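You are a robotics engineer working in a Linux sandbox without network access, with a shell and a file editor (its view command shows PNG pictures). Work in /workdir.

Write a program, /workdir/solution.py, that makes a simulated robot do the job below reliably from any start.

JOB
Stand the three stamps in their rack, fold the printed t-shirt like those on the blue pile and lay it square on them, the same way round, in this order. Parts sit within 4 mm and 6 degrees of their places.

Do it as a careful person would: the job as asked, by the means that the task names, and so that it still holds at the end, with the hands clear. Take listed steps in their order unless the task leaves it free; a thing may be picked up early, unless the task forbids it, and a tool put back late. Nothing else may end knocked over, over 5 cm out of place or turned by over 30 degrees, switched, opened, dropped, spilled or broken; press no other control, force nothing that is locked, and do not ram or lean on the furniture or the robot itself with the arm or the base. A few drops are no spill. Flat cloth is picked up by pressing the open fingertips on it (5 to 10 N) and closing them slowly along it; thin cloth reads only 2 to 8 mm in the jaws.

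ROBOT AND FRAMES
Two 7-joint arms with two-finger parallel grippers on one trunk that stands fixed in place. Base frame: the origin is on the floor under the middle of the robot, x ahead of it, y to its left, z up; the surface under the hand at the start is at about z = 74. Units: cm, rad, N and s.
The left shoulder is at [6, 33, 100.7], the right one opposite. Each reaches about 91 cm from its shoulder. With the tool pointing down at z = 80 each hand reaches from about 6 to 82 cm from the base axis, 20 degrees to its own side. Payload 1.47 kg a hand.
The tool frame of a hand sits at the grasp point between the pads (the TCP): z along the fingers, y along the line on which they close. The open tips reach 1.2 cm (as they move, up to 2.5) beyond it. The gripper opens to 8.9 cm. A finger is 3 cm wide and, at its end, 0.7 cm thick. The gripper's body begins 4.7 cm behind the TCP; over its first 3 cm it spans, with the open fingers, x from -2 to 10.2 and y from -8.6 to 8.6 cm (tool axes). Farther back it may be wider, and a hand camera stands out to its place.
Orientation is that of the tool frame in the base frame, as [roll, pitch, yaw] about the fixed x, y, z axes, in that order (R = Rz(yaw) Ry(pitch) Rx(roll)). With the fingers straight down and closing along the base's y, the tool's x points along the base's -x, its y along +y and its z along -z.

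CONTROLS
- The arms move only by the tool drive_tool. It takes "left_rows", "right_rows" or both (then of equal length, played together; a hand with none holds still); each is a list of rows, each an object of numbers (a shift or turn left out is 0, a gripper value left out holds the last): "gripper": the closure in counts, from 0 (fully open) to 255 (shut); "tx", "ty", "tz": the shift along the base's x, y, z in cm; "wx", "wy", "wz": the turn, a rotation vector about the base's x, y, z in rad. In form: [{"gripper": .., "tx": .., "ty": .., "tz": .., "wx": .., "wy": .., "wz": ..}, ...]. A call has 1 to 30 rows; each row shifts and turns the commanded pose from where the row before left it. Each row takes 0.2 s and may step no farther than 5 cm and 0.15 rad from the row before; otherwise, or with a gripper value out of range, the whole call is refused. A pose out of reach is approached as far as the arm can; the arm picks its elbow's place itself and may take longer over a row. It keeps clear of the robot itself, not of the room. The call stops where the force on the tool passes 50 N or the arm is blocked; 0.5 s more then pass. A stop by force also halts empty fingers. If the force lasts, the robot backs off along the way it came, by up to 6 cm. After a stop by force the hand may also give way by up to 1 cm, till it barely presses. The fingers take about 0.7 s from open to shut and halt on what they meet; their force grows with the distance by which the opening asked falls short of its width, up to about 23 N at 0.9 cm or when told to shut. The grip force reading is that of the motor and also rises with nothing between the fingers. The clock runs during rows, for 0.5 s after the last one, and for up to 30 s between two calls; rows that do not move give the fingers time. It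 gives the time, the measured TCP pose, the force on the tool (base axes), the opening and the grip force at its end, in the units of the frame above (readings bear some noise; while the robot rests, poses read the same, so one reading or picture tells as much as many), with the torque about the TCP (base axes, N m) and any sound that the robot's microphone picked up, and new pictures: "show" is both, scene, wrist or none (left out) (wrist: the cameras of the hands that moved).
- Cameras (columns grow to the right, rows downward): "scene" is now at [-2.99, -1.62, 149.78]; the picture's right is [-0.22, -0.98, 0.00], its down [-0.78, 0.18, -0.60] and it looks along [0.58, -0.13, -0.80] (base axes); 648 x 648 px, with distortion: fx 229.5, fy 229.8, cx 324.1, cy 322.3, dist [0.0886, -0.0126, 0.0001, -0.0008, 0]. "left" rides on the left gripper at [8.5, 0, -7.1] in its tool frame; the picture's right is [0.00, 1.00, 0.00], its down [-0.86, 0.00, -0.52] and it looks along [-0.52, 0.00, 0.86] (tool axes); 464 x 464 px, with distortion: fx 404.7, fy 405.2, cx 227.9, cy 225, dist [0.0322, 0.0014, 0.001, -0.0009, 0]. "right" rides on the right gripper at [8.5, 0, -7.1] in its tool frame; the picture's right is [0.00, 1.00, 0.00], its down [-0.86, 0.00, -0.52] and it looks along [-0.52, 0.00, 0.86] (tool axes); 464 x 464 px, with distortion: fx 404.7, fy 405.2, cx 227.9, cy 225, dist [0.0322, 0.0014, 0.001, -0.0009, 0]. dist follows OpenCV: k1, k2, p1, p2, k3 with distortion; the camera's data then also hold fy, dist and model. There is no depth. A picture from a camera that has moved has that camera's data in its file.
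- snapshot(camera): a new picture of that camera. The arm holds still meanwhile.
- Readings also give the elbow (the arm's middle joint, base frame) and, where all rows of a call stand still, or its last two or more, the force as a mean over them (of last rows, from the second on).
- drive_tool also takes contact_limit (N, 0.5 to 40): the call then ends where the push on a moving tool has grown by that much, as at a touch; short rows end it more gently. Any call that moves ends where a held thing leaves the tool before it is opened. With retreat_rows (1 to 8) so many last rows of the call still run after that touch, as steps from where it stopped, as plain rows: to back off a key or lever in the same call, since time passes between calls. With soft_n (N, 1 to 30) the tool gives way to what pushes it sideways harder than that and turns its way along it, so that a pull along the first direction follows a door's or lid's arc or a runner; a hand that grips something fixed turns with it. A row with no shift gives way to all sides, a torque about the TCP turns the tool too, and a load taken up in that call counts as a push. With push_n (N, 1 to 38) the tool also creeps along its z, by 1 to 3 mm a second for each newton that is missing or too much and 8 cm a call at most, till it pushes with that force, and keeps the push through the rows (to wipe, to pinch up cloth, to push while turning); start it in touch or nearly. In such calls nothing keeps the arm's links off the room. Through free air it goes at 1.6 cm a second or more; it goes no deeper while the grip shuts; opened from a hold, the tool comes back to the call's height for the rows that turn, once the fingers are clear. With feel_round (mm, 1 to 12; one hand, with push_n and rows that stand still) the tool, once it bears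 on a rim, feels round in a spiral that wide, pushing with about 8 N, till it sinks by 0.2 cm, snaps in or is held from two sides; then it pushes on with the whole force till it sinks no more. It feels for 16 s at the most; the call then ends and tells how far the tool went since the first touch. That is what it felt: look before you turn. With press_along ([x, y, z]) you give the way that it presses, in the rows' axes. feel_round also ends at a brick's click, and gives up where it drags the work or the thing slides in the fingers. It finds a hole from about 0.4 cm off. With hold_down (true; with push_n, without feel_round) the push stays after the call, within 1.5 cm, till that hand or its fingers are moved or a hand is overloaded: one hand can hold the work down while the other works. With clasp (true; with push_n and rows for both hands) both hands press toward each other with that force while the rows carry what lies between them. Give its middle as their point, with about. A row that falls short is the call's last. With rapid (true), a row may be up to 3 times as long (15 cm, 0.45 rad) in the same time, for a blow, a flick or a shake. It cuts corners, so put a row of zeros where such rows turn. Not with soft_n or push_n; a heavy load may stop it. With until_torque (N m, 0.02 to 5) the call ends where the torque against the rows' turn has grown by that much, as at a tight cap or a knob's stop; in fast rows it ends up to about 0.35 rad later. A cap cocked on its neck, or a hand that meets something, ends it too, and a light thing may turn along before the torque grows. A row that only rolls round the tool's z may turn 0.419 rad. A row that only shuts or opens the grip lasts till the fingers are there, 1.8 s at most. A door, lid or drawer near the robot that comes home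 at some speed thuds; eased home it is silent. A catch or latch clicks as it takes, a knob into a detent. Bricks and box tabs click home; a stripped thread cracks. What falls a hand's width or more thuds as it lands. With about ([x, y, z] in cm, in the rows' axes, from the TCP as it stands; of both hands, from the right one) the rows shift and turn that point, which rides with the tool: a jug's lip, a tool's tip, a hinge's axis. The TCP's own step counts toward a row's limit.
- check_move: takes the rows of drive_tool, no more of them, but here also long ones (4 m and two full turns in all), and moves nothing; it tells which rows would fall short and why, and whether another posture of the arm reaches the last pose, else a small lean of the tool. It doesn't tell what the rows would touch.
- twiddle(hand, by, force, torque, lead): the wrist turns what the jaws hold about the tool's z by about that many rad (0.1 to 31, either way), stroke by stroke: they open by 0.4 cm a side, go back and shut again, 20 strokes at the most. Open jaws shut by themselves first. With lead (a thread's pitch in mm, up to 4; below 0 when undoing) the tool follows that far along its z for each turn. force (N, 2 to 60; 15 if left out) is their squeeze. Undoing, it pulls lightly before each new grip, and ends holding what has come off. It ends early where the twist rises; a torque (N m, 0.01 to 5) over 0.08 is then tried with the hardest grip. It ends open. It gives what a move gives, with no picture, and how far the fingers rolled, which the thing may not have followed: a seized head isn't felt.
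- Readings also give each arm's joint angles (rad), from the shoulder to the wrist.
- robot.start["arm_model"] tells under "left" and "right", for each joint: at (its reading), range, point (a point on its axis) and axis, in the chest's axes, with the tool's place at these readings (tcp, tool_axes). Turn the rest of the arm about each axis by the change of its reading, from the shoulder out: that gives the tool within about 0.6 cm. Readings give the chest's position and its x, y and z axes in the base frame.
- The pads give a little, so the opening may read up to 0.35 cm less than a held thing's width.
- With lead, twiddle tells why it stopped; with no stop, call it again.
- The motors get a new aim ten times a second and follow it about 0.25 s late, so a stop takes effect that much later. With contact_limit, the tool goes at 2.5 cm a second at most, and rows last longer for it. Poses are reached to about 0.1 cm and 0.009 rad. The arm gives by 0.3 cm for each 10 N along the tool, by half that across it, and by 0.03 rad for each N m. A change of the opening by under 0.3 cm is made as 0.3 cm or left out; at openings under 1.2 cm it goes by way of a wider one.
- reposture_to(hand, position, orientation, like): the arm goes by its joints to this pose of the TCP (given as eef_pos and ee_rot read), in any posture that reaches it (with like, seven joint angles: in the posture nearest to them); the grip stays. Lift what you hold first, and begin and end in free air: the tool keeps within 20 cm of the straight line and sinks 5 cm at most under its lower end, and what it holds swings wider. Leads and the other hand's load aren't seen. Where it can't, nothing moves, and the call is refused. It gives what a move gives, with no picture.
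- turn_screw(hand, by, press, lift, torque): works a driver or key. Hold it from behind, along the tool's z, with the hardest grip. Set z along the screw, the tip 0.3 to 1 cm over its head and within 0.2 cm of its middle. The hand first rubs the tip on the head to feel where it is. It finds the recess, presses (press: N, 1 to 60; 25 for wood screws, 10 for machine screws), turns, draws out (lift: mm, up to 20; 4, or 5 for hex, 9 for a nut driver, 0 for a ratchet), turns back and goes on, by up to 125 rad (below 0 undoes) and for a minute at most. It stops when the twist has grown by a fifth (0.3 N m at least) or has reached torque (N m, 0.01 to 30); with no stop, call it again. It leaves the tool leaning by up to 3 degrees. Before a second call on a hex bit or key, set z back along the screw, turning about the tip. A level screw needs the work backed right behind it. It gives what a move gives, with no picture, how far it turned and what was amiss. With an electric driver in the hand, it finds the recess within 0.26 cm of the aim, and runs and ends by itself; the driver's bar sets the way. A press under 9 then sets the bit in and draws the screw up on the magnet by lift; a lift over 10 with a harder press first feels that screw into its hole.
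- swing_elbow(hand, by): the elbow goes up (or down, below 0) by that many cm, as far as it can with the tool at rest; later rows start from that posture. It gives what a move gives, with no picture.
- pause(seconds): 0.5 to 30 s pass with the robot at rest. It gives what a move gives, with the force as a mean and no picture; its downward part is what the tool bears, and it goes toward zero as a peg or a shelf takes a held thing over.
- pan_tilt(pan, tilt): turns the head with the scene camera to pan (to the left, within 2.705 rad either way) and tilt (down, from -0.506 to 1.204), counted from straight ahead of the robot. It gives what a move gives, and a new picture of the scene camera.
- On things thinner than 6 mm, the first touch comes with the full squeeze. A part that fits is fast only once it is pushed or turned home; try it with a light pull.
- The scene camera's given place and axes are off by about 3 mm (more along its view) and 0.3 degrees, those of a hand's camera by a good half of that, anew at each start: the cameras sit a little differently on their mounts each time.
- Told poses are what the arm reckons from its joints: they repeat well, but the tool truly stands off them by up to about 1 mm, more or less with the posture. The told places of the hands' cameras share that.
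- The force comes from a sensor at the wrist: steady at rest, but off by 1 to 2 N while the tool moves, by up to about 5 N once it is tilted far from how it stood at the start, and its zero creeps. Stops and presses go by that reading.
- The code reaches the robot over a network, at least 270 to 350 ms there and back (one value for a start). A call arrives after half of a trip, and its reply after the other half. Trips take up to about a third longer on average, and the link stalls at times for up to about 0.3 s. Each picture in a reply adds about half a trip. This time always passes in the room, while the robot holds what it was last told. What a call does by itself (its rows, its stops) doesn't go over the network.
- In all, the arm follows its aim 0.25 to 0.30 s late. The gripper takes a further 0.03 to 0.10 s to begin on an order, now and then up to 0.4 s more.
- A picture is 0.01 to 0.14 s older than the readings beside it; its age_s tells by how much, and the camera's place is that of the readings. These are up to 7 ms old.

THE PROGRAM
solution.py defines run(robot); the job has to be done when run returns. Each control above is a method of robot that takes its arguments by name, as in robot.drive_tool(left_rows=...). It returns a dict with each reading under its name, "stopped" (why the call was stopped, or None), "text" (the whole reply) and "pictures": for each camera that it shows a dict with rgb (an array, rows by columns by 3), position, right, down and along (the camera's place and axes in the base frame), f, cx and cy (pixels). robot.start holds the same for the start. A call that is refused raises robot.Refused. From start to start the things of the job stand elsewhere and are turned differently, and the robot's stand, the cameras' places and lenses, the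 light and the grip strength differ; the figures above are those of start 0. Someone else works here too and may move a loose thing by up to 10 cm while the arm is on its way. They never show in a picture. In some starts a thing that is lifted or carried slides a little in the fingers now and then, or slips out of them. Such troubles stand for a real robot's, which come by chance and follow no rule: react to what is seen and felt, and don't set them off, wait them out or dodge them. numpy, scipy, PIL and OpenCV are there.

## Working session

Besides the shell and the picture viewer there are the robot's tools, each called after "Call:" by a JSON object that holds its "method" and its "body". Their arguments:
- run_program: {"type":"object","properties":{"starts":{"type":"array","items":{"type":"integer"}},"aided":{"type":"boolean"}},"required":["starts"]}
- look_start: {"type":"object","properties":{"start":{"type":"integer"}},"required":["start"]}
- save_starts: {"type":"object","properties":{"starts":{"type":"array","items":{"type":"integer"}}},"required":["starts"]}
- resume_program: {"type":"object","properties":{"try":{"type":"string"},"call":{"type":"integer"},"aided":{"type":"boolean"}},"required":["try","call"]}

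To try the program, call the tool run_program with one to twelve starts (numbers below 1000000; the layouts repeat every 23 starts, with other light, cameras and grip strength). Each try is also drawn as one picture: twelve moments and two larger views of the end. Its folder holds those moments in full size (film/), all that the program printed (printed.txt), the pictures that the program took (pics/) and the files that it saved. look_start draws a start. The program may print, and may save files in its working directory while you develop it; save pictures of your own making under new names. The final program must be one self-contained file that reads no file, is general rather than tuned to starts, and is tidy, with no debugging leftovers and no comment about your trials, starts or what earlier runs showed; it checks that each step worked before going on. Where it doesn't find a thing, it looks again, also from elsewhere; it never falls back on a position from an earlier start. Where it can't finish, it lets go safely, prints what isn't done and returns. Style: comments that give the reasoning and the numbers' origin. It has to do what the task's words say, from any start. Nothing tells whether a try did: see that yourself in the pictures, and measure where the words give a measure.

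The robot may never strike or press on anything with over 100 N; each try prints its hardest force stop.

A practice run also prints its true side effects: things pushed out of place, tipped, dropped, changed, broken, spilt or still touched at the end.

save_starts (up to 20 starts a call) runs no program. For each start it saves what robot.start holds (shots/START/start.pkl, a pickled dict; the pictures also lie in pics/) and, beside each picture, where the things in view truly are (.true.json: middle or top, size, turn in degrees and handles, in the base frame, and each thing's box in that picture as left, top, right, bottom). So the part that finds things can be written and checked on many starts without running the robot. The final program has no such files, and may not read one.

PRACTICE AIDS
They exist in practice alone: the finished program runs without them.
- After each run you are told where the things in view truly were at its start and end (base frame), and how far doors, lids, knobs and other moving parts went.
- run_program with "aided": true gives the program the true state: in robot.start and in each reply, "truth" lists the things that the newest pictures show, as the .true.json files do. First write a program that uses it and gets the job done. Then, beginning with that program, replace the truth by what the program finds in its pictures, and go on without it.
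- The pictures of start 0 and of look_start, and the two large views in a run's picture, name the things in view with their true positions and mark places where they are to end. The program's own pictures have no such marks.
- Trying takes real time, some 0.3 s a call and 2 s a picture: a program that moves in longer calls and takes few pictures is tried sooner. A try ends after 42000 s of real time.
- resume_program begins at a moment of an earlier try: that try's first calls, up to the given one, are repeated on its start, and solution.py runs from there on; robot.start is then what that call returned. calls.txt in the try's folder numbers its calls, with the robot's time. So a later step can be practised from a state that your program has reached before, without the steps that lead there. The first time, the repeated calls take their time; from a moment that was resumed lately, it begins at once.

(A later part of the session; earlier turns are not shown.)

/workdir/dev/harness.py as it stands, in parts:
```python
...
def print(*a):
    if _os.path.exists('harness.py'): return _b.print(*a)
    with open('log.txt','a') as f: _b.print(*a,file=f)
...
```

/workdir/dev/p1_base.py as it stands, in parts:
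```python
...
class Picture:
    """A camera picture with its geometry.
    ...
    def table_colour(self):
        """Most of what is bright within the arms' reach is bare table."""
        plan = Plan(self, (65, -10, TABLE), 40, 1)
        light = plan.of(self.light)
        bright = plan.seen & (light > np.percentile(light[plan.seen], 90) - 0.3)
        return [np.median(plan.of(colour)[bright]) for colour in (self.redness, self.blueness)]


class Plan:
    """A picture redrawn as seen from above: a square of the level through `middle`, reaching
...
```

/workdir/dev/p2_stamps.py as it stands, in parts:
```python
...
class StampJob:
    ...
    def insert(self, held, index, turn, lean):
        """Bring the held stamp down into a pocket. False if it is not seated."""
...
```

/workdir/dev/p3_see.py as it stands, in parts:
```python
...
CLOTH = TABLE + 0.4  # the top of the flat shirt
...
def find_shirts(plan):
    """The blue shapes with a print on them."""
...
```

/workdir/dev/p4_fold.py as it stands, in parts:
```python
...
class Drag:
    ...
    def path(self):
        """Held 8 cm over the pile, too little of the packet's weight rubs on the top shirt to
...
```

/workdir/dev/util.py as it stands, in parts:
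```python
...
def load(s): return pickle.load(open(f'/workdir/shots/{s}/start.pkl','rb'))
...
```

```bash
cd /workdir; cat dev/harness.py dev/e5.py
```

```text
import time as _time
_T0=_time.time()
import os as _os, builtins as _b
def print(*a):
    if _os.path.exists('harness.py'): return _b.print(*a)
    with open('log.txt','a') as f: _b.print(*a,file=f)
def _fmt(a):
    if isinstance(a,str): return a
    try: return str(np.round(np.array(a,float),2).tolist())
    except Exception: return str(a)
def note(*a): print('   #',*map(_fmt,a))
class Spy:
    def __init__(s,r): s._r=r; s.start=r.start; s.Refused=r.Refused; s.n=0; s.truth=r.start.get('truth'); s.log=[]
    def __getattr__(s,name):
        f=getattr(s._r,name)
        def g(**k):
            try: L=f(**k)
            except s.Refused as e:
                print('REFUSED',name,e,{a:_fmt(b) for a,b in k.items() if 'rows' not in a}); raise
            s.n+=1
            if L.get('truth'): s.truth=L['truth']
            hs=[h for h in HANDS if h+'_rows' in k or k.get('hand')==h]
            extra=[l for l in L['text'].split('\n') if l.split(':')[0] not in s.start and 'joints allow' not in l and not l.startswith('pictures') and 'mean force' not in l and l!='taken']
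            if 't' in L and 'left_eef_pos' in L:
                print(f"@{s.n} [{L['t']:.0f}|{_time.time()-_T0:.0f}] {name[:5]}",*[f"{h[0]}:{L[h+'_eef_pos']} F{L[h+'_wrist_force']} w{L[h+'_gripper_width']} e{np.round(L[h+'_elbow']).astype(int).tolist()} j{np.round(L[h+'_joint angles'],1).tolist()}" for h in hs],*list(L.get('pictures',{})),'|'.join(extra)[:230])
                s.state={a:b for a,b in L.items() if a not in('pictures','text','truth')}
            else: print(f"@{s.n} {name}",*list(L.get('pictures',{})),'|'.join(extra)[:230])
            for c,p in L.get('pictures',{}).items():
                s.log.append((s.n,c,np.round(p['position'],2).tolist(),getattr(s,'state',None),L.get('truth')))
                import pickle; pickle.dump(s.log,open('log.pkl','wb'))
            return L
        return g
def show_truth(arms):
    for t in arms.robot.truth or []:
        if t['name'].startswith('printed'): print('   T',t['centre'],t['top_z'],t['own_corners'],t['neck'],t['lies_open'],{k:v for k,v in t.items() if k not in('name','box','corners','centre','top_z','own_corners','neck','lies_open')})
def side_views(arms,place,yaws=(90,180,270)):
    for y in yaws:
        try:
            rot=tool(place.yaw+y,12 if y!=180 else -8); aim=place.to_base((4,0,1)); view=rot@[-.52,0,.86]
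            arms.travel('right',Waypoint(aim-34*view-rot@CAMERA_ON_TOOL,rot)); arms.picture('right')
        except Trouble as e: print(e)
def stereo(arms,place,d=35):
    try:
        arms.look_down('right',place.pos-(3,0,0),d,180); w=arms.pose('right'); print('STEREO',_fmt(place))
        for o in ((0,5,0),(0,-5,0),(-5,0,0)):
            v=w._replace(pos=w.pos+o); arms.move('right',v,v,v,show='wrist')
    except Trouble as e: print(e)
from scipy.spatial import cKDTree
DROPS=[]
def dev_drop(job,lifted,path):
    # development only: open the fingers in mid carry, to practise the recovery
    if sys._getframe(2).f_code.co_name!='insert' or not DROPS: return False
    d=DROPS.pop(0)
    if d is None: return False
    k,tilt,off=d
    ways=([lifted]+path)[:k+1]; w=ways[-1]; w=w._replace(pos=w.pos+off,rot=w.rot@spin(tilt))
    job.arms.move('left',*ways,w,w,w._replace(opening=8),w._replace(opening=8),w._replace(opening=8),ways[-1]._replace(opening=0)); print('DROPPED'); return True
import sys
KEY={0:43.52,1:49.49,2:37.87,3:38.39,4:41.78,5:48.23,6:40.93,7:38.34,8:38.06,9:38.92,10:43.95,11:56.43,12:44.73,13:43.8,14:43.85,15:45.48,16:40.04,17:39.12,18:36.74,19:44.02,20:47.98,21:41.05,22:38.94}
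V={}
BASE=dict(top1=17,in1=-12,end1=3,top2=16,in2=-15.5,end=.5,taper=0,line=8.8,
  tuck=9,HA=10,backA=8,leanA=40,endA=-2,apinch=4.5, H=12,back=1,flat=12,hinset=2.5,hpinch=5,hlean=20,
  turn=20,aim=10,plean=8,inset=1.3,tpinch=5.5,trail=17,over=3,up=8,lean=25,slack=3.7,short=.8,ropen=3.5,lean2=0)
VAR={
 0:dict(), 1:dict(top1=20,in1=-14,HA=11.5,backA=10), 4:dict(tuck=8,HA=9,leanA=45,H=13,top1=21,in1=-15), 5:dict(tuck=10,H=11,hpinch=4.5,leanA=25,top1=19,in1=-16),
 6:dict(H=13.5,hinset=2,top2=17), 8:dict(H=10.5,hinset=2,top1=22,in1=-13,slip=8), 9:dict(leanA=15,backA=10,endA=-4,apinch=5.5,top1=18,in1=-17),
 10:dict(hpinch=6,hlean=0,flat=14,tuck=8.5,top1=20,in1=-12,top2=15), 15:dict(back=4,H=13,top1=20,in1=-17,slip=5), 19:dict(line=8.6),
 16:dict(tuck=0,H=16,back=13,hinset=1.8,hpinch=6.5,top1=20,in1=-14), 21:dict(tuck=0,H=15,back=12,hinset=2.1,hpinch=6.5,hlean=40,end1=5),
}
def set_variant(start):
    n=min(KEY,key=lambda k:abs(KEY[k]-start['left_eef_pos'][0])); V.clear(); V.update(BASE,**VAR.get(n,{}))
def run(robot):
    robot=Spy(robot)
    arms=Arms(robot)
    set_variant(robot.start)
    for h in HANDS: arms.park(h)
    arms.reading=robot.pan_tilt(pan=-0.15,tilt=0.93)
    table=find_table(arms.picture('scene')); note('table',table)
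    sj=StampJob(arms,table)
    try: sj.run()
    except Trouble as e: print('TROUBLE',e)
    print('SHIRT')
    j=ShirtJob(arms,table,sj.rack)
    try: j.run()
    except Exception as e:
        import traceback; print(traceback.format_exc())
    side_views(arms,j.pile.shifted([-4,0,0]),(290,))
```

```bash
cd /workdir; cat dev/p3_see.py; sed -n 1,270p dev/p4_fold.py
```

```text
# ----------------------------------------------------------------------- seeing shirts

# Sizes as hand pictures from above show them. A shirt's own origin is the middle of its print,
# with x towards the collar. Lying flat it reaches from -28 to 16.5 that way, its body is 33
# wide, and its sleeves begin at x = 0 and span 50.
PRINT_RADIUS = 6.6
HEM, COLLAR = -28.0, 16.5
FOLDED = (11.45, 9.45)  # half the length and width of the shirts on the pile
PRINT_OFFSET = -3.8  # of a folded shirt's print from its middle
PILE_TOP = TABLE + 4.1
CLOTH = TABLE + 0.4  # the top of the flat shirt


class Shirt:
    """A shirt's outline, folded or not, in its own axes."""

    def __init__(self, plan, shape, print_middle):
        self.area = shape.sum() / plan.scale ** 2
        points, rim = plan.points[shape], plan.points[shape & ~ndimage.binary_erosion(shape)]
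        self.place = Place(*print_middle, self.axis_of(rim - print_middle))
        self.points, self.rim = self.place.to_own(points), self.place.to_own(rim)
        # The print lies in the collar's half of the length, but in the other once that is folded.
        self.point_collar(bearing(print_middle - points.mean(axis=0)) + 180 * self.is_packet)

    @staticmethod
    def axis_of(rim):
        """Hem, seams and folds are straight and square to each other, so along the right axes
        the outline's points heap up at a few values."""
        def heaping(yaw):
            counts = [np.histogram(values, 800, (-40, 40))[0].astype(float)
                      for values in (rim @ spin([0, 0, yaw]))[:, :2].T]
            return np.sum(ndimage.gaussian_filter1d(counts, 4) ** 2)
        return max(np.arange(0, 90, 0.25), key=heaping)

    def point_collar(self, yaw):
        """Of the four ways that the axes may point, take the one nearest to `yaw`."""
        turn = 90 * round((yaw - self.place.yaw) / 90)
        self.place = self.place._replace(yaw=wrap(self.place.yaw + turn))
        self.points, self.rim = (part @ spin([0, 0, turn]) for part in (self.points, self.rim))
        return self

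    def span(self, axis, at, breadth=0.5):
        """Where the cloth begins and ends along an axis, at `at` on the other one."""
        values = self.points[np.abs(self.points[:, 1 - axis] - at) < breadth, axis]
        if not len(values):
            raise Mishap("the t-shirt does not have the shape that it should")
        return values.min(), values.max()

    @property
    def box(self):
        """The lowest and the highest x and y."""
        return self.points[:, :2].min(axis=0), self.points[:, :2].max(axis=0)

    @property
    def centre(self):
        """The middle of the box, with the shirt's yaw."""
        return self.place.at(*np.mean(self.box, axis=0), self.place.z)

    @property
    def size(self):
        return self.box[1] - self.box[0]

    @property
    def is_packet(self):
        """Folded both ways. Before its last fold it is still 35 cm long."""
        return self.size.max() < 29


def find_print(plan, area):
    """The middle of the print-sized disc within `area` that holds least blue, or None."""
    dots = area & plan.seen & ~plan.cloth()
    density = ndimage.gaussian_filter(dots.astype(float), PRINT_RADIUS / 2 * plan.scale)
    if density.max() < 0.45:  # the dots cover three quarters of the print
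        return None
    middle = plan.points[np.unravel_index(density.argmax(), density.shape)]
    for _ in range(3):
        disc = np.linalg.norm(plan.points - middle, axis=-1) < PRINT_RADIUS + 1
        middle = plan.points[disc & dots].mean(axis=0)
    return middle


def hull_of(mask):
    hull = np.zeros(mask.shape, np.uint8)
    if mask.any():
        fill_hull(hull, np.argwhere(mask)[:, ::-1])
    return hull > 0


def find_shirts(plan):
    """The blue shapes with a print on them."""
    labels, count = ndimage.label(ndimage.binary_opening(plan.cloth()))
    shirts = []
    for shape in (labels == label for label in range(1, count + 1)):
        if shape.sum() < 150 * plan.scale ** 2:  # half the blue of a folded shirt
            continue
        # On a folded shirt the print reaches the fold, so it is no hole in the blue.
        hull = hull_of(shape)
        middle = find_print(plan, hull)
        if middle is not None:
            disc = np.linalg.norm(plan.points - middle, axis=-1) < PRINT_RADIUS + 1
            shirts.append(Shirt(plan, ndimage.binary_fill_holes(shape | disc & hull), middle))
    return shirts


def find_clutter(picture):
    """Points of the table, as complex numbers, that are hidden by anything but the shirts."""
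    plan = Plan(picture, (75, -35, TABLE), 55, 1)
    shirts = ndimage.binary_fill_holes(plan.grown(plan.cloth(), 3))
    return flat(plan.points[ndimage.binary_opening(~plan.bare() & ~shirts)])


def gap_to_box(points, place, half_x, half_y):
    """The distance of complex points from a rectangle; negative inside it."""
    own = (points - flat(place)) / heading(place.yaw)
    x, y = np.abs(own.real) - half_x, np.abs(own.imag) - half_y
    return np.hypot(np.maximum(x, 0), np.maximum(y, 0)) + np.minimum(np.maximum(x, y), 0)


# ----------------------------------------------------------------- finding room to fold

PIVOT = -5.0  # the middle of the shirt's weight, along its x
HALF_LINE = COLLAR - 23.3  # the last fold, 4 mm of which go into its bend
REACH = 69.5  # the level distance from a shoulder at which upright fingers reach the table


class Room(namedtuple("Room", "table rack pile")):
    """Plans where the shirt should lie for a fold. Its `needs` methods tell by how much a
    place falls short; their `at` takes a complex point from the shirt's axes to the base frame."""

    def side_fold_needs(self, at):
        """The left hand takes the hem and the right one the shoulder, with 18 cm between the
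        left hand and the right arm. The first fold moves the second one's line by 2 cm."""
        left, right = (flat(SHOULDER[hand]) for hand in HANDS)
        lacks = [self.table.front + 2 - at(HEM + 1 - 12.5j).real]
        for line in (-12j, 7j):
            hem, shoulder = at(HEM + 3 + line), at(COLLAR - 5.5 + line)
            aside = ((hem - right) / (shoulder - right)).imag * abs(shoulder - right)
            lacks += [abs(hem - left) - REACH, abs(shoulder - right) - REACH + 1, 18 - aside]
        return np.maximum(lacks, 0).sum(axis=0)

    def half_fold_needs(self, at):
        """The hands stand side by side with their cameras outward, which their wrists allow
        up to 62 degrees off the arms' lines. The fold may end 3 cm over the table's edge."""
        along, end = at(1) - at(0), HALF_LINE - 25
        lacks = [abs(at(HALF_LINE + 6.5j) - flat(SHOULDER["left"])) - REACH + 1,
                 np.abs(np.angle(along, deg=True)) - 65]
        for hand, side in zip(HANDS, (1, -1)):
            lacks.append(self.table.front - 3 - at(end + FOLDED[1] * 1j * side).real)
            for x in (end, HALF_LINE):
                outward = at(x + 6.5j * side) - flat(SHOULDER[hand])
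                lacks.append(0.2 * (side * np.angle(along / outward, deg=True) - 62))
        return np.maximum(lacks, 0).sum(axis=0)

    @staticmethod
    def lack(place, needs):
        return needs(lambda point: flat(place) + point * heading(place.yaw))

    def gap_to_others(self, points):
        """The lower shirt of the pile sticks out a little."""
        return np.minimum(gap_to_box(points, self.rack, *RACK[:2]),
                          gap_to_box(points, self.pile, *FOLDED) - 0.5)

    def best_place(self, shirt, spots, needs):
        """The place that meets the needs after the shortest slide on which the cloth touches
        nothing, and the hands that press on its `spots` stay in reach and on the table."""
        start = shirt.place
        moves = np.array(list(product(range(-14, 12), range(-10, 22), range(-60, 61, 5))), float)
        pivot = flat(start) + PIVOT * heading(start.yaw)

        def at(points, share=1.0):
            turned = np.multiply.outer(points - PIVOT, heading(start.yaw + share * moves[:, 2]))
            return pivot + share * flat(moves) + turned

        # The shirt may end a centimetre off, so the needs must be met with that to spare.
        lack = np.mean([needs(lambda point: at(point) + error) for error in (1, 1j, -1, -1j)], 0)
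        cost = 15 * lack + 0.6 * np.abs(flat(moves)) + 0.25 * np.abs(moves[:, 2])
        best = np.argsort(cost)[:4000]
        moves, cost = moves[best], cost[best]
        sparse = np.unique(np.round(flat(shirt.rim) / 2.5), return_index=True)[1]
        corners = cv2.convexHull(shirt.rim[:, :2].astype(np.float32))[:, 0]
        outline = np.r_[flat(shirt.rim[sparse]), flat(corners)]
        worst = 0
        for share in np.linspace(0.2, 1, 7):
            cloth = at(outline, share)
            faults = [2 - self.gap_to_others(cloth).min(axis=0),
                      self.table.front - 6 - cloth.real.min(axis=0)]
            for hand, spot in spots.items():
                tips = at(flat(spot), share)
                faults += [abs(tips - flat(SHOULDER[hand])) - REACH - 0.5,
                           self.table.front + 5 - tips.real, 9 - self.gap_to_others(tips)]
            worst = np.maximum(worst, faults)
        best = np.argmin(cost + 30 * worst.sum(axis=0))
        note('move', moves[best], worst[:, best])  #DEV
        origin = at(0)[best]
        return Place(origin.real, origin.imag, start.z, start.yaw + moves[best, 2])


# ----------------------------------------------------------------------------- folding

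def ridge_pose(point, yaw, side, lean=0.0, sideways=0.0, opening=0.0, step=2.2):
    """The pose for a ridge across `yaw`: the fingers shut along it, with the camera on their
    left (`side` 1) or right (-1). `lean` swings the tips towards `yaw`, `sideways` towards
    the camera, which lowers one corner of the tips."""
    tilt = spin(spin([0, 0, yaw]) @ [0, -lean, 0])
    way = tips_at(point, tilt @ tool(yaw - 90 * side, -sideways), opening)
    return raised(way, 1.2 * np.sin(np.radians(sideways)), step)


def first_in_reach(hand, ways):
    """The first of some poses that the arm reaches, or else the nearest."""
    return min(ways, key=lambda way: max(stretch(hand, way), MAX_STRETCH))


class Drag:
    """The right hand's way from the packet's fold to the pile's.

    The packet follows the hand like a trailer. For a sheet that is pulled at one end, the
    point that does not skid lies about three quarters of the way back. This axle is led
    along a smooth curve, so that the packet arrives in line with the pile.
    """

    def __init__(self, packet, length, pile):
        own = (V['inset'] + V['trail'] - length / 2, 0, 0)
        axles = [flat(place.to_base(own)) for place in (pile, packet)]
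        self.distance = abs(axles[1] - axles[0])
        self.curve = CubicHermiteSpline([0, self.distance], axles,
                                        heading([pile.yaw + V['over'], packet.yaw]))
        self.floor = packet.z - PILE_TOP
        # One sideways lean has to serve all the way, as changing it would twist the fold.
        for self.sideways in range(0, 55, 3):
            if max(stretch("right", way) for way in [self.grip()] + self.path()) <= MAX_STRETCH:
                break
        note('lean', 'sideways', self.sideways)  #DEV

    def pose(self, to_go, slack, height, lean, opening=0.0, step=1.5, leeway=24):
        """`slack` is how much nearer to the axle the hand is than with the packet lying flat."""
        back = np.angle(self.curve(max(to_go, 0), 1), deg=True)
        tips = self.curve(max(to_go, 0)) - (V['trail'] - slack) * heading(back)
        return first_in_reach("right", [
            ridge_pose((tips.real, tips.imag, PILE_TOP + height), back, -1, lean + more,
                       self.sideways, opening, step)
            for more in sorted(range(-leeway, leeway + 1, 3), key=abs)])

    def grip(self):
        """One finger on the packet, the other a little lower just ahead of its fold."""
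        return self.pose(self.distance, 0, self.floor, V['plean'], opening=V['tpinch'], leeway=0)

    def path(self):
        """Held 8 cm over the pile, too little of the packet's weight rubs on the top shirt to
        take it along. Hanging from there uses up 3.7 cm of the packet's length, which the hand
        gives back as it comes down."""
        up, slack, lean = V['up'], V['slack'], V['lean']
        ways = [self.pose(self.distance, 0, self.floor + 1.5, V['plean'], step=1),
                self.pose(self.distance - 1.5, 1, (self.floor + up) / 2, 16)]
        ways += [self.pose(to_go, slack, up, lean)
                 for to_go in np.linspace(self.distance - slack - 2, 0, 10)]
        return ways + [self.pose(0, 1.8, 5, 12, step=1), self.pose(0, V['short'], 1.8, V['lean2'], step=1)]

    def release(self):
        short, wide, lean = V['short'], V['ropen'], V['lean2']
        return [self.pose(0, short, 1.8, lean, opening=wide / 2), self.pose(0, short, 1.8, lean, opening=wide),
                self.pose(0, short - 1, 2.8, lean, opening=wide, step=0.7),
                self.pose(0, short - 2, 7, lean, opening=wide)]


class ShirtJob:
    """Folds the t-shirt and lays it on the pile.

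    It lies print up and has to end so, with its sides and its lower half underneath. So each
    fold is pinched up by both hands and lifted until the part beyond it hangs free. Carried
    outward and down again, the shirt then settles on that part.
    """

    def __init__(self, arms, table, rack):
        self.arms, self.table, self.rack = arms, table, rack
        self.shirt = self.pile = self.clutter = None

    def run(self):
        """Each round takes the step that the shirt's measured shape calls for, so a step that
        came to nothing is done again."""
        in_sight = False
        for _ in range(11):  # five steps, and as many to spare
            try:
                if not in_sight:
                    self.find_both()
                    in_sight = True
                low, high = self.shirt.box
                if low[1] < -16 or high[1] > 16:  # halfway between a fold and a sleeve's end
                    self.fold_side(-1 if low[1] < -16 else 1)
                elif low[0] < HEM + 4 and V['tuck']:
                    self.tuck_hem()
                elif not self.shirt.is_packet:
                    self.fold_in_half()
                else:
                    self.lay_on_pile()
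                    return
            except Mishap as mishap:
                print(f"Looking again, as {mishap}.")
                self.arms.set_fingers(HANDS, 4.0)
                self.arms.rise(HANDS, 16)
                in_sight = False
        raise Trouble("the t-shirt could not be folded")

    # Looking

    def overviews(self):
        """Pictures to search in: first the head's, then the right hand's from several places."""
        for hand in HANDS:
            self.arms.park(hand)
        picture = self.arms.picture("scene")
        self.clutter = find_clutter(picture)
        yield picture
        for left in (25, 50, 75):
            point = np.array([self.table.front + 28, self.table.right + left, TABLE])
            yield self.arms.look_down("right", point, 56, -90)

    def find_both(self):
        found = []
        for picture in self.overviews():
            for shirt in find_shirts(Plan(picture, (62, -30, CLOTH), 75, 2)):
                if all(abs(flat(shirt.place) - flat(other.place)) > 15 for other in found):
                    found.append(shirt)
            if len(found) >= 2:
                break
        else:
            raise Mishap("the t-shirt or the pile was not found")
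        if self.shirt is None:
            found.sort(key=lambda shirt: shirt.area)
        else:
            found.sort(key=lambda shirt: abs(flat(shirt.centre) - flat(self.pile)))
            found[-1].point_collar(self.shirt.place.yaw)
        self.measure_pile(found[0].place)
        self.shirt = self.measure(found[-1].place, found[-1].is_packet)

    def measure_pile(self, place):
        self.pile = self.measure(place._replace(z=PILE_TOP), folded=True).centre
        note('pile', self.pile)  #DEV

    def look_at(self, place, folded):
        """A plan of the shirt at about `place`, from as near as all of it stays in view."""
        self.arms.park("left")
        self.arms.open_wide("right")
        ahead, distance, yaw = (2, 42, 180) if folded else (-1.5, 56, -90)
        aim = place.to_base((ahead, 0, 0))
        return Plan(self.arms.look_down("right", aim, distance, yaw), aim, 42, 6)

    def measure(self, place, folded=False):
        """A shirt that lies well off the expected place is cut off in the picture, so it is
        looked at again."""
        for _ in range(3):
            shirts = find_shirts(self.look_at(place, folded))
            if not shirts:
                break
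            shirt = min(shirts, key=lambda shirt: abs(flat(shirt.place) - flat(place)))
            error, place = abs(flat(shirt.place) - flat(place)), shirt.point_collar(place.yaw).place
            note('shirt', shirt.place, shirt.area, shirt.box, error, [shirt.span(1, x) for x in ((-25, -15, -6, 4, 12) if shirt.box[0][0] < -26 else (-2, 4, 10))])  #DEV
            show_truth(self.arms)  #DEV
            if error < 6:
                return shirt
        raise Mishap("a shirt is not where it should be")

    def check_unmoved(self):
        """Someone may have moved shirt or pile since they were measured. The arms hide some of
        the blue from the head, but only such a move brings blue to where there was none."""
        plan = Plan(self.arms.picture("scene"), (62, -30, CLOTH), 70, 2)
        known = plan.silhouette(self.pile, [box_corners(*FOLDED, TABLE - PILE_TOP, 0)])
        known |= plan.silhouette(self.shirt.place, [self.shirt.rim])
        strange = plan.cloth() & plan.grown(known, 12) & ~plan.grown(known, 1.5)
        note('strange', strange.sum() / plan.scale ** 2)  #DEV
        if strange.sum() > 35 * plan.scale ** 2:  # as from a shirt's edge moved by 2.5 cm
            raise Mishap("something was moved")

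    # Handling cloth

    def come_down_on(self, ways):
        """Bring the tips to just over the cloth. The left hand comes in from its own side, to
        keep clear of the right one."""
        arms = self.arms
        for hand, aside in (("right", 0), ("left", 7)):
            if hand in ways:
                above = ways[hand]._replace(pos=ways[hand].pos + (0, aside, 12))
                arms.travel(hand, drawn_in(hand, above))
        arms.follow({hand: [raised(way, 3.5), raised(way, 0.25 + 1.2 * abs(way.rot[2, 0]), 1.2)]
                     for hand, way in ways.items()}, show="scene")

    def holds_cloth(self, hands):
```

```bash
cd /workdir; sed -n 271,540p dev/p4_fold.py
```

```text
        """Empty jaws read 0, two layers of cloth 3 mm."""
        return min(self.arms.opening(hand) for hand in hands) > 0.15

    def pinch(self, hands):
        """Press the open tips on the cloth and shut them slowly along it."""
        arms = self.arms
        opening = max(arms.opening(hand) for hand in hands)
        widths = [opening, opening, *np.linspace(opening, 1.3, int(opening / 0.7)), 0, 0]
        arms.follow({hand: [arms.pose(hand)._replace(opening=width) for width in widths]
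                     for hand in hands}, push_n=7, press_along=[0, 0, -1])
        return self.holds_cloth(hands)

    def make_fold(self, grip, path, release):
        """Each corner of the paths gives both hands' waypoints."""
        def follow(corners):
            return self.arms.follow({hand: [corner[hand] for corner in corners] for hand in HANDS})

        self.come_down_on(grip)
        self.check_unmoved()
        if not self.pinch(HANDS):
            raise Mishap("a pinch caught no cloth")
        if not (follow(path) and self.holds_cloth(HANDS)):
            # Laid back where it was, the cloth falls open rather than in a heap.
            follow(path[:1])
            raise Mishap("the cloth slipped from the fingers")
        follow(release)
        self.arms.rise(HANDS, 16)

    def slide(self, paths):
        """The pads grip cloth better than the table does, so a light press takes it along."""
        self.come_down_on({hand: path[0] for hand, path in paths.items()})
        self.check_unmoved()
        # The first rows stand still while the press builds up.
        self.arms.follow({hand: [raised(way, self.arms.pose(hand).pos[2] - path[0].pos[2], 1.9)
                                 for way in [path[0]] * 4 + path] for hand, path in paths.items()},
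                         push_n=4, press_along=[0, 0, -1])
        self.arms.rise(HANDS, 16)

    def reachable_spot(self, hand, x, y):
        """That spot of the shirt, or the first from there towards the hem that a hand reaches."""
        for x in np.arange(x, x - 8, -0.5):
            if abs(flat(self.shirt.place.to_base((x, y, 0)) - SHOULDER[hand])) < REACH + 0.5:
                break
        return x, y, 0

    def make_room(self, needs, spots, opening):
        """Slide the shirt, pressed at `spots`, until it lies as the next folds need it."""
        room = Room(self.table, self.rack, self.pile)
        needs = partial(needs, room)
        for _ in range(3):
            start = self.shirt.place
            if room.lack(start, needs) < 0.6:
                return
            pressed = {hand: self.reachable_spot(hand, *spot) for hand, spot in zip(HANDS, spots)}
            goal = room.best_place(self.shirt, pressed, needs)
            note('goal', goal, room.lack(start, needs), room.lack(goal, needs))  #DEV
            if room.lack(goal, needs) > room.lack(start, needs) - 0.5:
                return
            pivots = np.linspace(start.at(PIVOT, 0, start.z), goal.at(PIVOT, 0, goal.z), 7)
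            places = [Place(*pivot).at(-PIVOT, 0, start.z) for pivot in pivots]
            self.slide({hand: [tips_at(place.to_base(spot), tool(180 + place.yaw), opening)
                               for place in places] for hand, spot in pressed.items()})
            self.shirt = self.measure(goal)

    # The folds

    def fold_side(self, side):
        """Fold the right (-1) or the left side (1) under, with its sleeve."""
        first = side < 0
        if first:
            self.make_room(Room.side_fold_needs, ((-19, 12), (3, -12)), opening=6)
        place = self.shirt.place
        line = side * V['line']
        hem, shoulder = self.shirt.span(0, line)
        ends = {"left": hem + 2.8, "right": shoulder - 2.8}  # the whole fingertips on the cloth
        # Side and sleeve are 16.5 cm wide, which sets the height. The first fold ends 3 cm
        # farther out, which draws the sleeve straight; the second would open the first that way.
        inward, top, end = (V['in1'], V['top1'], V['end1']) if first else (V['in2'], V['top2'], V['end'])

        def tips(hand, out, up):
            return place.at(ends[hand], line + side * (out - V['taper'] * (hand == 'left')), CLOTH + up).pos

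        def leaned(hand):
            """The hand leans along the fold, as little as its reach needs."""
            for lean in sorted(range(-24, 25, 6), key=abs):
                rot = tool(place.yaw + 180, lean)
                if all(stretch(hand, tips_at(tips(hand, *corner), rot)) < MAX_STRETCH
                       for corner in ((0, 0), (inward, top), (end + 1.5, 0))):
                    return rot
            raise Mishap("a side fold is out of reach")

        rots = {hand: leaned(hand) for hand in HANDS}

        def ways(out, up, step=2.4, opening=0.0):
            return {hand: tips_at(tips(hand, out, up), rots[hand], opening, step) for hand in HANDS}

        lift = [ways(-0.5, 2, 1), ways(-3, 7), ways(-8, top - 3), ways(inward + 1, top),
                ways(inward, top)]
        lay = [ways(inward + 2, top - 1), ways(end - 10, 10), ways(end - 6.5, 4.3),
               ways(end - 3, 2.3, 1.5), ways(end, 1.2, 1.2)]
        release = [ways(end, 1.2, 1, 2.2), ways(end + 1.5, 2, 1, 2.2), ways(end + 1.5, 5, 2.4, 2.2)]
        self.make_fold(ways(0, 0, opening=4.5), lift + lay, release)
        self.shirt = self.measure(place.at(0, side * (end + 1), TABLE + 1.0))

    def fold_across(self, line, corners):
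        """Pinch the strip up at `line` along its x, with a hand 2.5 cm in from each side where
        it holds the side's flap too, and carry it through corners (x, height, lean)."""
        edges = self.shirt.span(1, line, 2)
        ridge = self.shirt.place.at(line, np.mean(edges), TABLE + 0.7)
        half = np.ptp(edges) / 2 - V['hinset']

        def ways(x, up, lean, step=2.2, opening=0.0, apart=0.0):
            # Both hands lean alike, and more than asked where their reach needs it.
            for more in range(0, 45, 3):
                both = {hand: ridge_pose(ridge.to_base((x, side * (half + apart), up)), ridge.yaw,
                                         side, lean + more, 0, opening, step)
                        for hand, side in zip(HANDS, (1, -1))}
                if all(stretch(hand, way) < MAX_STRETCH for hand, way in both.items()):
                    return both
            raise Mishap("a fold across is out of reach")

        end, low, lean = corners[-1]
        path = [ways(0, 2, 0, 1), *(ways(*corner) for corner in corners[:-1]),
                ways(end, low, lean, 1.2)]
        release = [ways(end, low + 0.3, lean, 1, 2.8), ways(end - 1.5, 2.8, lean, 1, 2.8),
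                   ways(end - 3, 6.5, lean, 2.2, 2.8), ways(end - 3, 15, 0, 4.5, 2.8, apart=6)]
        self.make_fold(ways(0, 0, 0, opening=V['hpinch'] if line > -12 else V['apinch']), path, release)

    def tuck_hem(self):
        """The lower half is too long to hang free without the sleeves rising and falling open.
        So its last 9 cm are turned under first, with the hands leaning to swing them back."""
        print('STRIP')  #DEV
        self.make_room(Room.half_fold_needs, ((-17, 0), (3, 0)), opening=8.5)
        H, back, lean, end = V['HA'], V['backA'], V['leanA'], V['endA']
        self.fold_across(self.shirt.box[0][0] + V['tuck'],
                         [(0.4 * back, 0.6 * H, lean / 2), (back, H, lean), (end + 6, H - 2.5, lean), (end + 2.5, 3.5, lean), (end, 1.7, lean)])
        self.shirt = self.measure(self.shirt.place.at(end, 0, TABLE + 1.0))
        stereo(self.arms, self.shirt.centre, 44)  #DEV

    def fold_in_half(self):
        """The fold goes in an arch over the tucked hem, and so unrolls the rest after it."""
        print('HALF')  #DEV
        low, high = self.shirt.box
        line = high[0] - COLLAR + HALF_LINE
        tuck = low[0] - line
        H, lean, end = V['H'], V['hlean'], tuck - V['flat']
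        if V['tuck']:  #DEV
            self.fold_across(line, [(-2, 0.55 * H, 0), (tuck / 2, 0.87 * H, 0), (tuck + V['back'], H, 0), (end + 7, H - 2.5, lean / 2),
                                    (end + 3, 4.5, lean), (end, 1.7, lean)])
        else:  #DEV
            self.make_room(Room.half_fold_needs, ((-17, 0), (3, 0)), opening=8.5); stereo(self.arms, self.shirt.centre, 44); end = V['back'] - 9.5 - 16  #DEV
            self.fold_across(self.shirt.box[1][0] - 23.3, [(0.4 * V['back'], 0.6 * H, 0), (V['back'], H, 0), (end + 16, H - 1, 0), (end + 9, 10.5, lean / 2), (end + 3, 4.5, lean), (end, 1.7, lean)])  #DEV
        self.shirt = self.measure(self.shirt.place.at(end + 1, 0, TABLE + 2.0), folded=True)
        stereo(self.arms, self.shirt.centre)  #DEV

    # Onto the pile

    def lay_on_pile(self):
        """Only the right hand reaches the pile, and hanging from one hand the packet would
        crumple. So it is slid round behind the pile and dragged up from there, fold first:
        that is the one edge at which a pinch holds both of its halves."""
        print('PACKET')  #DEV
        self.measure_pile(self.pile.at(PRINT_OFFSET, 0, PILE_TOP))
        goal = self.behind_pile()
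        for _ in range(3):
            packet = self.shirt.centre
            if abs(flat(packet) - flat(goal)) < 3.5 and abs(wrap(packet.yaw - goal.yaw)) < 15:
                break
            self.slide_packet(goal)
        note('beside', self.pile.to_own(self.shirt.centre.pos), self.shirt.place.yaw - self.pile.yaw)  #DEV
        self.drag_onto_pile()
        self.check_result()

    def behind_pile(self):
        """The packet's place before the drag: pointing at the pile's far end, its fold 4.5 cm
        clear for a finger, and as little round to the left as reach and clutter allow."""
        for turn in range(V['turn'], 90, 5):
            way = heading(turn)
            clear = ((complex(*FOLDED) - V['aim']) / way).real + 4.5
            middle = V['aim'] + (clear + FOLDED[0]) * way
            place = self.pile.at(middle.real, middle.imag, TABLE + 1.4, turn)
            # Leaning by over 36 degrees, only the corners of the tips would meet the cloth.
            pinch = ridge_pose(place.to_base((V['inset'] - FOLDED[0], 0, -0.7)), place.yaw, -1, V['plean'], 36)
            if (max(stretch("right", pinch) + 1, stretch("right", self.press_on(place, place, 36)))
                    < MAX_STRETCH and gap_to_box(self.clutter, place, *FOLDED).min(initial=9) > 3):
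                note('turn', turn)  #DEV
                return place
        raise Mishap("there is no room behind the pile")

    @staticmethod
    def press_on(place, goal, lean):
        """The pose that slides the packet at `place` towards `goal`. The hand presses 2 to 5 cm
        off its middle, on the side that will be nearest at the goal, and leans from there."""
        inward = goal.to_own(SHOULDER["right"]) * (1, 1, 0)
        spot = inward * np.clip(1 - 76 / np.linalg.norm(inward), 0.03, 0.06)
        way = tips_at(place.to_base(spot), tool(place.yaw + bearing(inward), -lean), FULL_OPENING)
        return raised(way, 1.2 * np.sin(np.radians(lean)))

    def slide_packet(self, goal):
        """By way of a stop 27 cm to the pile's left, where the packet can turn clear of it."""
        start = self.shirt.centre
        start = start._replace(z=goal.z, yaw=goal.yaw + wrap(start.yaw - goal.yaw))
        back, left, _ = self.pile.to_own(goal.pos)
        left = max(left, min(27, self.pile.to_own(start.pos)[1]))
        stop = self.pile.at(back, left, goal.z, goal.yaw - self.pile.yaw)
        path, lean = [], 0
        for values in np.r_[np.linspace(start, stop, 7), np.linspace(stop, goal, 5)[1:]]:
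            for lean in range(lean, 50, 2):
                way = self.press_on(Place(*values), goal, lean)
                if stretch("right", way) < MAX_STRETCH - 0.5:
                    break
            path.append(way)
        note('lean', 'slide', lean)  #DEV
        self.slide({"right": path})
        self.shirt = self.measure(goal.at(PRINT_OFFSET, 0, TABLE + 2.0), folded=True)

    def drag_onto_pile(self):
        arms, packet = self.arms, self.shirt.centre._replace(z=TABLE + 1.2)
        for attempt in range(3):
            drag = Drag(packet, self.shirt.size[0], self.pile)
            self.come_down_on({"right": drag.grip()})
            if attempt == 0:
                self.check_unmoved()
            if V.get('slip') and attempt == 0:  #DEV
                self.pinch(["right"]); w = drag.path()[:V['slip']]; arms.move("right", *w, *[w[-1]._replace(opening=2.5)] * 5, *[w[-1]._replace(opening=0)] * 4); drag.path = lambda: w[-1:]; self.pinch = lambda h: self.__dict__.pop('pinch')  #DEV
            if (self.pinch(["right"]) and arms.move("right", *drag.path())
                    and self.holds_cloth(["right"])):
                arms.move("right", *drag.release())
                return
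            packet = self.find_slipped()
        raise Trouble("the folded t-shirt keeps slipping from the fingers")

    def find_slipped(self):
        """A packet that has slipped lies behind the hand and in line with it. It may overlap the
        pile, blue on blue, so only its print tells just where."""
        self.arms.set_fingers(["right"], 3.5)
        pose = self.arms.pose("right")
        tips = Place(*(pose.pos + tip_length(0) * pose.rot[:, 2]), bearing(-pose.rot[:, 1]))
        on_pile = gap_to_box(flat(tips), self.pile, *FOLDED) < 0
        guess = tips.at(5, 0, (PILE_TOP if on_pile else TABLE) + 2.0)
        plan = self.look_at(guess, folded=True)
        near = np.linalg.norm(plan.points - guess.pos, axis=-1) < PRINT_RADIUS + 3
        middle = find_print(plan, hull_of(plan.cloth()) & near)
        if middle is None:
            raise Mishap("the folded t-shirt slipped from the fingers")
        note('slipped', guess, middle); show_truth(self.arms)  #DEV
        return Place(*middle, guess.yaw).at(-PRINT_OFFSET, 0, guess.z - 0.8)

    def check_result(self):
        """From above, shirt and pile make one outline, which shows whatever overhangs."""
        both = self.measure(self.pile.at(PRINT_OFFSET, 0, PILE_TOP + 1.5), folded=True)
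        outline = self.pile.to_own(both.place.to_base(both.rim))[:, :2]
        overhang = (np.abs(outline) - FOLDED).max()
        oversize = (both.size - 2 * np.array(FOLDED)).max()
        skew = abs(wrap(both.place.yaw - self.pile.yaw))
        report = (f"its edges up to {overhang:.1f} cm and its size {oversize:.1f} cm beyond "
                  f"the pile's, turned by {skew:.0f} degrees")
        stereo(self.arms, both.centre)  #DEV
        if max(overhang, oversize) > 2.5 or skew > 6:
            raise Trouble(f"the t-shirt is not neat on the pile, with {report}")
        print(f"The t-shirt lies on the pile, with {report}.")
```

```bash
cd /workdir/dev; cat p1_base.py p2_stamps.py p3_see.py p4_fold.py harness.py e5.py > ../solution.py; cat > t15.py <<'E'
import sys,pickle,time; sys.path.insert(0,'..')
from solution import *
for n in range(23):
    st=pickle.load(open(f'../shots/{n}/start.pkl','rb'))
    d=st['pictures']['scene']; p=Picture(d,Picture(d).table_colour())
    t=time.time()
    sh=find_shirts(Plan(p,(62,-30,CLOTH),75,2))
    print(n,[(np.round(s.place).tolist(),int(s.area),s.is_packet) for s in sh],round(time.time()-t,1))
E
python t15.py; cat own.py sleeves.py st.py
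```

```text
0 [([52.0, -61.0, 74.0, -2.0], 402, np.True_), ([65.0, -19.0, 74.0, 0.0], 1494, np.False_)] 0.2
1 [([49.0, -55.0, 74.0, -5.0], 408, np.True_), ([60.0, -15.0, 74.0, 0.0], 1554, np.False_)] 0.1
2 [([53.0, -49.0, 74.0, -6.0], 392, np.True_), ([72.0, -18.0, 74.0, 0.0], 1255, np.False_)] 0.1
3 [([61.0, -55.0, 74.0, -3.0], 402, np.True_), ([74.0, -15.0, 74.0, 0.0], 1275, np.False_)] 0.1
4 [([57.0, -70.0, 74.0, 13.0], 415, np.True_), ([75.0, -26.0, 74.0, -0.0], 1349, np.False_)] 0.1
5 [([53.0, -44.0, 74.0, -10.0], 395, np.True_), ([73.0, -8.0, 74.0, 0.0], 1347, np.False_)] 0.1
6 [([57.0, -60.0, 74.0, -4.0], 399, np.True_), ([73.0, -23.0, 74.0, 0.0], 1279, np.False_)] 0.1
7 [([51.0, -69.0, 74.0, -12.0], 408, np.True_), ([65.0, -30.0, 74.0, 0.0], 1516, np.False_)] 0.1
8 [([44.0, -58.0, 74.0, -1.0], 411, np.True_), ([61.0, -20.0, 74.0, 0.0], 1506, np.False_)] 0.1
9 [([52.0, -61.0, 74.0, 11.0], 421, np.True_), ([76.0, -26.0, 74.0, -0.0], 1294, np.False_)] 0.1
10 [([47.0, -56.0, 74.0, 4.0], 411, np.True_), ([65.0, -15.0, 74.0, 0.0], 1422, np.False_)] 0.1
11 [([68.0, -71.0, 74.0, -6.0], 410, np.True_), ([80.0, -32.0, 74.0, 0.0], 1302, np.False_)] 0.1
12 [([66.0, -72.0, 74.0, -3.0], 416, np.True_), ([79.0, -31.0, 74.0, 0.0], 1334, np.False_)] 0.1
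13 [([51.0, -76.0, 74.0, 27.0], 367, np.True_), ([66.0, -30.0, 74.0, 1.0], 1372, np.False_)] 0.1
14 [([56.0, -71.0, 74.0, 5.0], 397, np.True_), ([77.0, -33.0, 74.0, 0.0], 1140, np.False_)] 0.1
15 [([41.0, -53.0, 74.0, 15.0], 402, np.True_), ([59.0, -10.0, 74.0, -0.0], 1499, np.False_)] 0.1
16 [([48.0, -65.0, 74.0, 15.0], 411, np.True_), ([67.0, -19.0, 74.0, 0.0], 1452, np.False_)] 0.1
17 [([54.0, -50.0, 74.0, 10.0], 403, np.True_), ([74.0, -9.0, 74.0, 0.0], 1326, np.False_)] 0.1
18 [([55.0, -67.0, 74.0, -13.0], 407, np.True_), ([66.0, -25.0, 74.0, 0.0], 1400, np.False_)] 0.1
19 [([65.0, -67.0, 74.0, -12.0], 400, np.True_), ([75.0, -25.0, 74.0, 0.0], 1291, np.False_)] 0.1
20 [([61.0, -49.0, 74.0, -14.0], 400, np.True_), ([66.0, -9.0, 74.0, 0.0], 1541, np.False_)] 0.1
21 [([50.0, -60.0, 74.0, 5.0], 413, np.True_), ([67.0, -20.0, 74.0, 0.0], 1444, np.False_)] 0.1
22 [([59.0, -62.0, 74.0, -0.0], 411, np.True_), ([65.0, -21.0, 74.0, 0.0], 1533, np.False_)] 0.1
# true hem corners / sleeve tips / neck in the shirt's measured axes, at each measure from the strip on
import re,sys,glob,numpy as np
for R in sorted(glob.glob(f'/workdir/runs/{sys.argv[1]}_start*'),key=lambda r:int(r.split('start')[1])):
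    t=open(R+'/log.txt').read().split('SHIRT')[-1]; out=[]
    M=re.findall(r'# shirt (\[.*?\]) \S+ (\[\[.*?\]\]).*\n   T (\[.*?\]) (\S+) (\[\[.*?\]\]) (\[.*?\])',t)
    for p,box,c,top,oc,neck in M:
        p,box,oc=eval(p),np.array(eval(box)),np.array(eval(oc))
        if np.ptp(box[:,1])>30 or abs(p[2]-78.1)<.05: continue
        z=((oc[:,0]-p[0])+1j*(oc[:,1]-p[1]))/np.exp(1j*np.radians(p[3]))
        out.append((np.ptp(box[:,0])>30,'%.1fx%.1f t%s '%(*np.ptp(box,axis=0),top)+' '.join('%.0f,%.0f'%(a.real,a.imag) for a in z)))
    strips=[o for s,o in out if s]; pk=[o for s,o in out if not s]
    print(R.split('start')[1].ljust(3),' | '.join(o.ljust(42) for o in strips[-1:]+pk[:1]+pk[1:][-1:]))
# sleeve tips and hem corners (y, from the fold edge they belong to) after each fold
import re,sys,glob,numpy as np
for R in sorted(glob.glob(f'/workdir/runs/{sys.argv[1]}_start*'),key=lambda r:int(r.split('start')[1])):
    t=open(R+'/log.txt').read().split('SHIRT')[-1]; st={}
    M=re.findall(r'# shirt (\[.*?\]) \S+ (\[\[.*?\]\]) \S+ (\[\[.*?\]\]).*\n   T (\[.*?\]) (\S+) (\[\[.*?\]\]) (\[.*?\])',t)
    for p,box,sp,c,top,oc,neck in M:
        p,box,oc,sp=eval(p),np.array(eval(box)),np.array(eval(oc)),eval(sp); L,W=np.ptp(box,axis=0)
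        if W>42 or abs(p[2]-78.1)<.05: continue
        z=((oc[:,0]-p[0])+1j*(oc[:,1]-p[1]))/np.exp(1j*np.radians(p[3]))
        k='one' if W>28 else 'strip' if L>30 else 'packet' if p[2]<79 else 'final'
        s='R%4.1f/%.1f'%(z[2].imag,oc[2,2]-(74 if p[2]<79 else 78.1))
        if k!='one': s+=' L%4.1f'%z[3].imag
        s+=' h%4.1f'%z[1].imag+(',%.1f w%.1f'%(z[0].imag,W) if k!='one' else ' e%.1f,%.1f'%(sp[0][0],sp[3][0]))
        st.setdefault(k,s)
    print(R.split('start')[1].ljust(3),' | '.join(st.values()))
# usage: st.py run starts which(index list of STEREO marks) ncols -- ortho picture + stereo height map, in the true pile's axes for the last one
from t11 import *
S=9
def heights(Ps,place,z0,half=(15,14)):
    xs=-np.arange(-half[0],half[0],1/S); ys=-np.arange(-half[1],half[1],1/S); X,Y=np.meshgrid(xs,ys,indexing='ij')
    zs=np.arange(73.9,z0+5.2,0.12); base=place._replace(z=0).to_base(np.stack([X,Y,0*X],-1))
    T=[]
    for P in Ps:
        t=ndimage.gaussian_filter(P.light,1.0)-ndimage.gaussian_filter(P.light,5); T.append((t/np.sqrt(ndimage.gaussian_filter(t*t,5)+1e-5)).astype(np.float32))
    C=[]
    for z in zs:
        W=[cv2.remap(t,P.project(base+(0,0,z)).astype(np.float32),None,cv2.INTER_CUBIC) for t,P in zip(T,Ps)]
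        C.append(cv2.GaussianBlur(np.var(W,axis=0),(0,0),5))
    H=ndimage.median_filter(zs[np.argmin(C,axis=0)],9); base[...,2]=H
    rgb=np.mean([cv2.remap(P.rgb,P.project(base).astype(np.float32),None,cv2.INTER_CUBIC) for P in Ps[:2]],axis=0)
    return (255*(rgb/255)**.75).astype(np.uint8),H,X,Y
if __name__=='__main__':
  ims=[]
  starts=sys.argv[2].split(',')
  if starts==['all']: starts=sorted((r.split('start')[1] for r in glob.glob(f'/workdir/runs/{sys.argv[1]}_start*')),key=int)
  for s in starts:
    run=f'{sys.argv[1]}_start{s}'; t=open(f'/workdir/runs/{run}/log.txt').read()
    M=re.findall(r'STEREO (.*)\n@(\d+)',t)
    for i in map(int,sys.argv[3].split(',')):
        if i>=len(M): continue
        place=Place(*eval(M[i][0])); n=int(M[i][1]); Ps=[getpic(run,n+k,'right') for k in range(3)]; z0=74
        if place.z>79:
            p=max((x for x in Ps[0].truth if x['name'].startswith('folded')),key=lambda x:x['centre'][2],default=None)
            if p is None or p['centre'][2]<76: p=[x for l in runpics(run)[1] for x in l[4] if x['name'].startswith('folded') and x['centre'][2]>76][-1]
            place=Place(*p['centre'],p['yaw']+90); z0=78.1
        rgb,H,X,Y=heights(Ps,place,z0); H=H-z0
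        hm=cv2.applyColorMap((np.clip((H+.5)/5,0,1)*255).astype(np.uint8),cv2.COLORMAP_TURBO)[...,::-1].copy()
        for im in (rgb,hm): cv2.rectangle(im,(int((14-9.45)*S),int((15-11.45)*S)),(int((14+9.45)*S),int((15+11.45)*S)),(255,255,255),1)
        m=(abs(X+1)<9)&(abs(Y)<8); cv2.putText(hm,'%.1f %.1f %.1f'%tuple(np.percentile(H[m],(10,50,95))),(3,16),0,.5,(255,255,255),1); cv2.putText(rgb,s,(3,16),0,.6,(255,0,0),2)
        ims+=[rgb,hm]
  save('a.png',grid(ims,int(sys.argv[4])))
```

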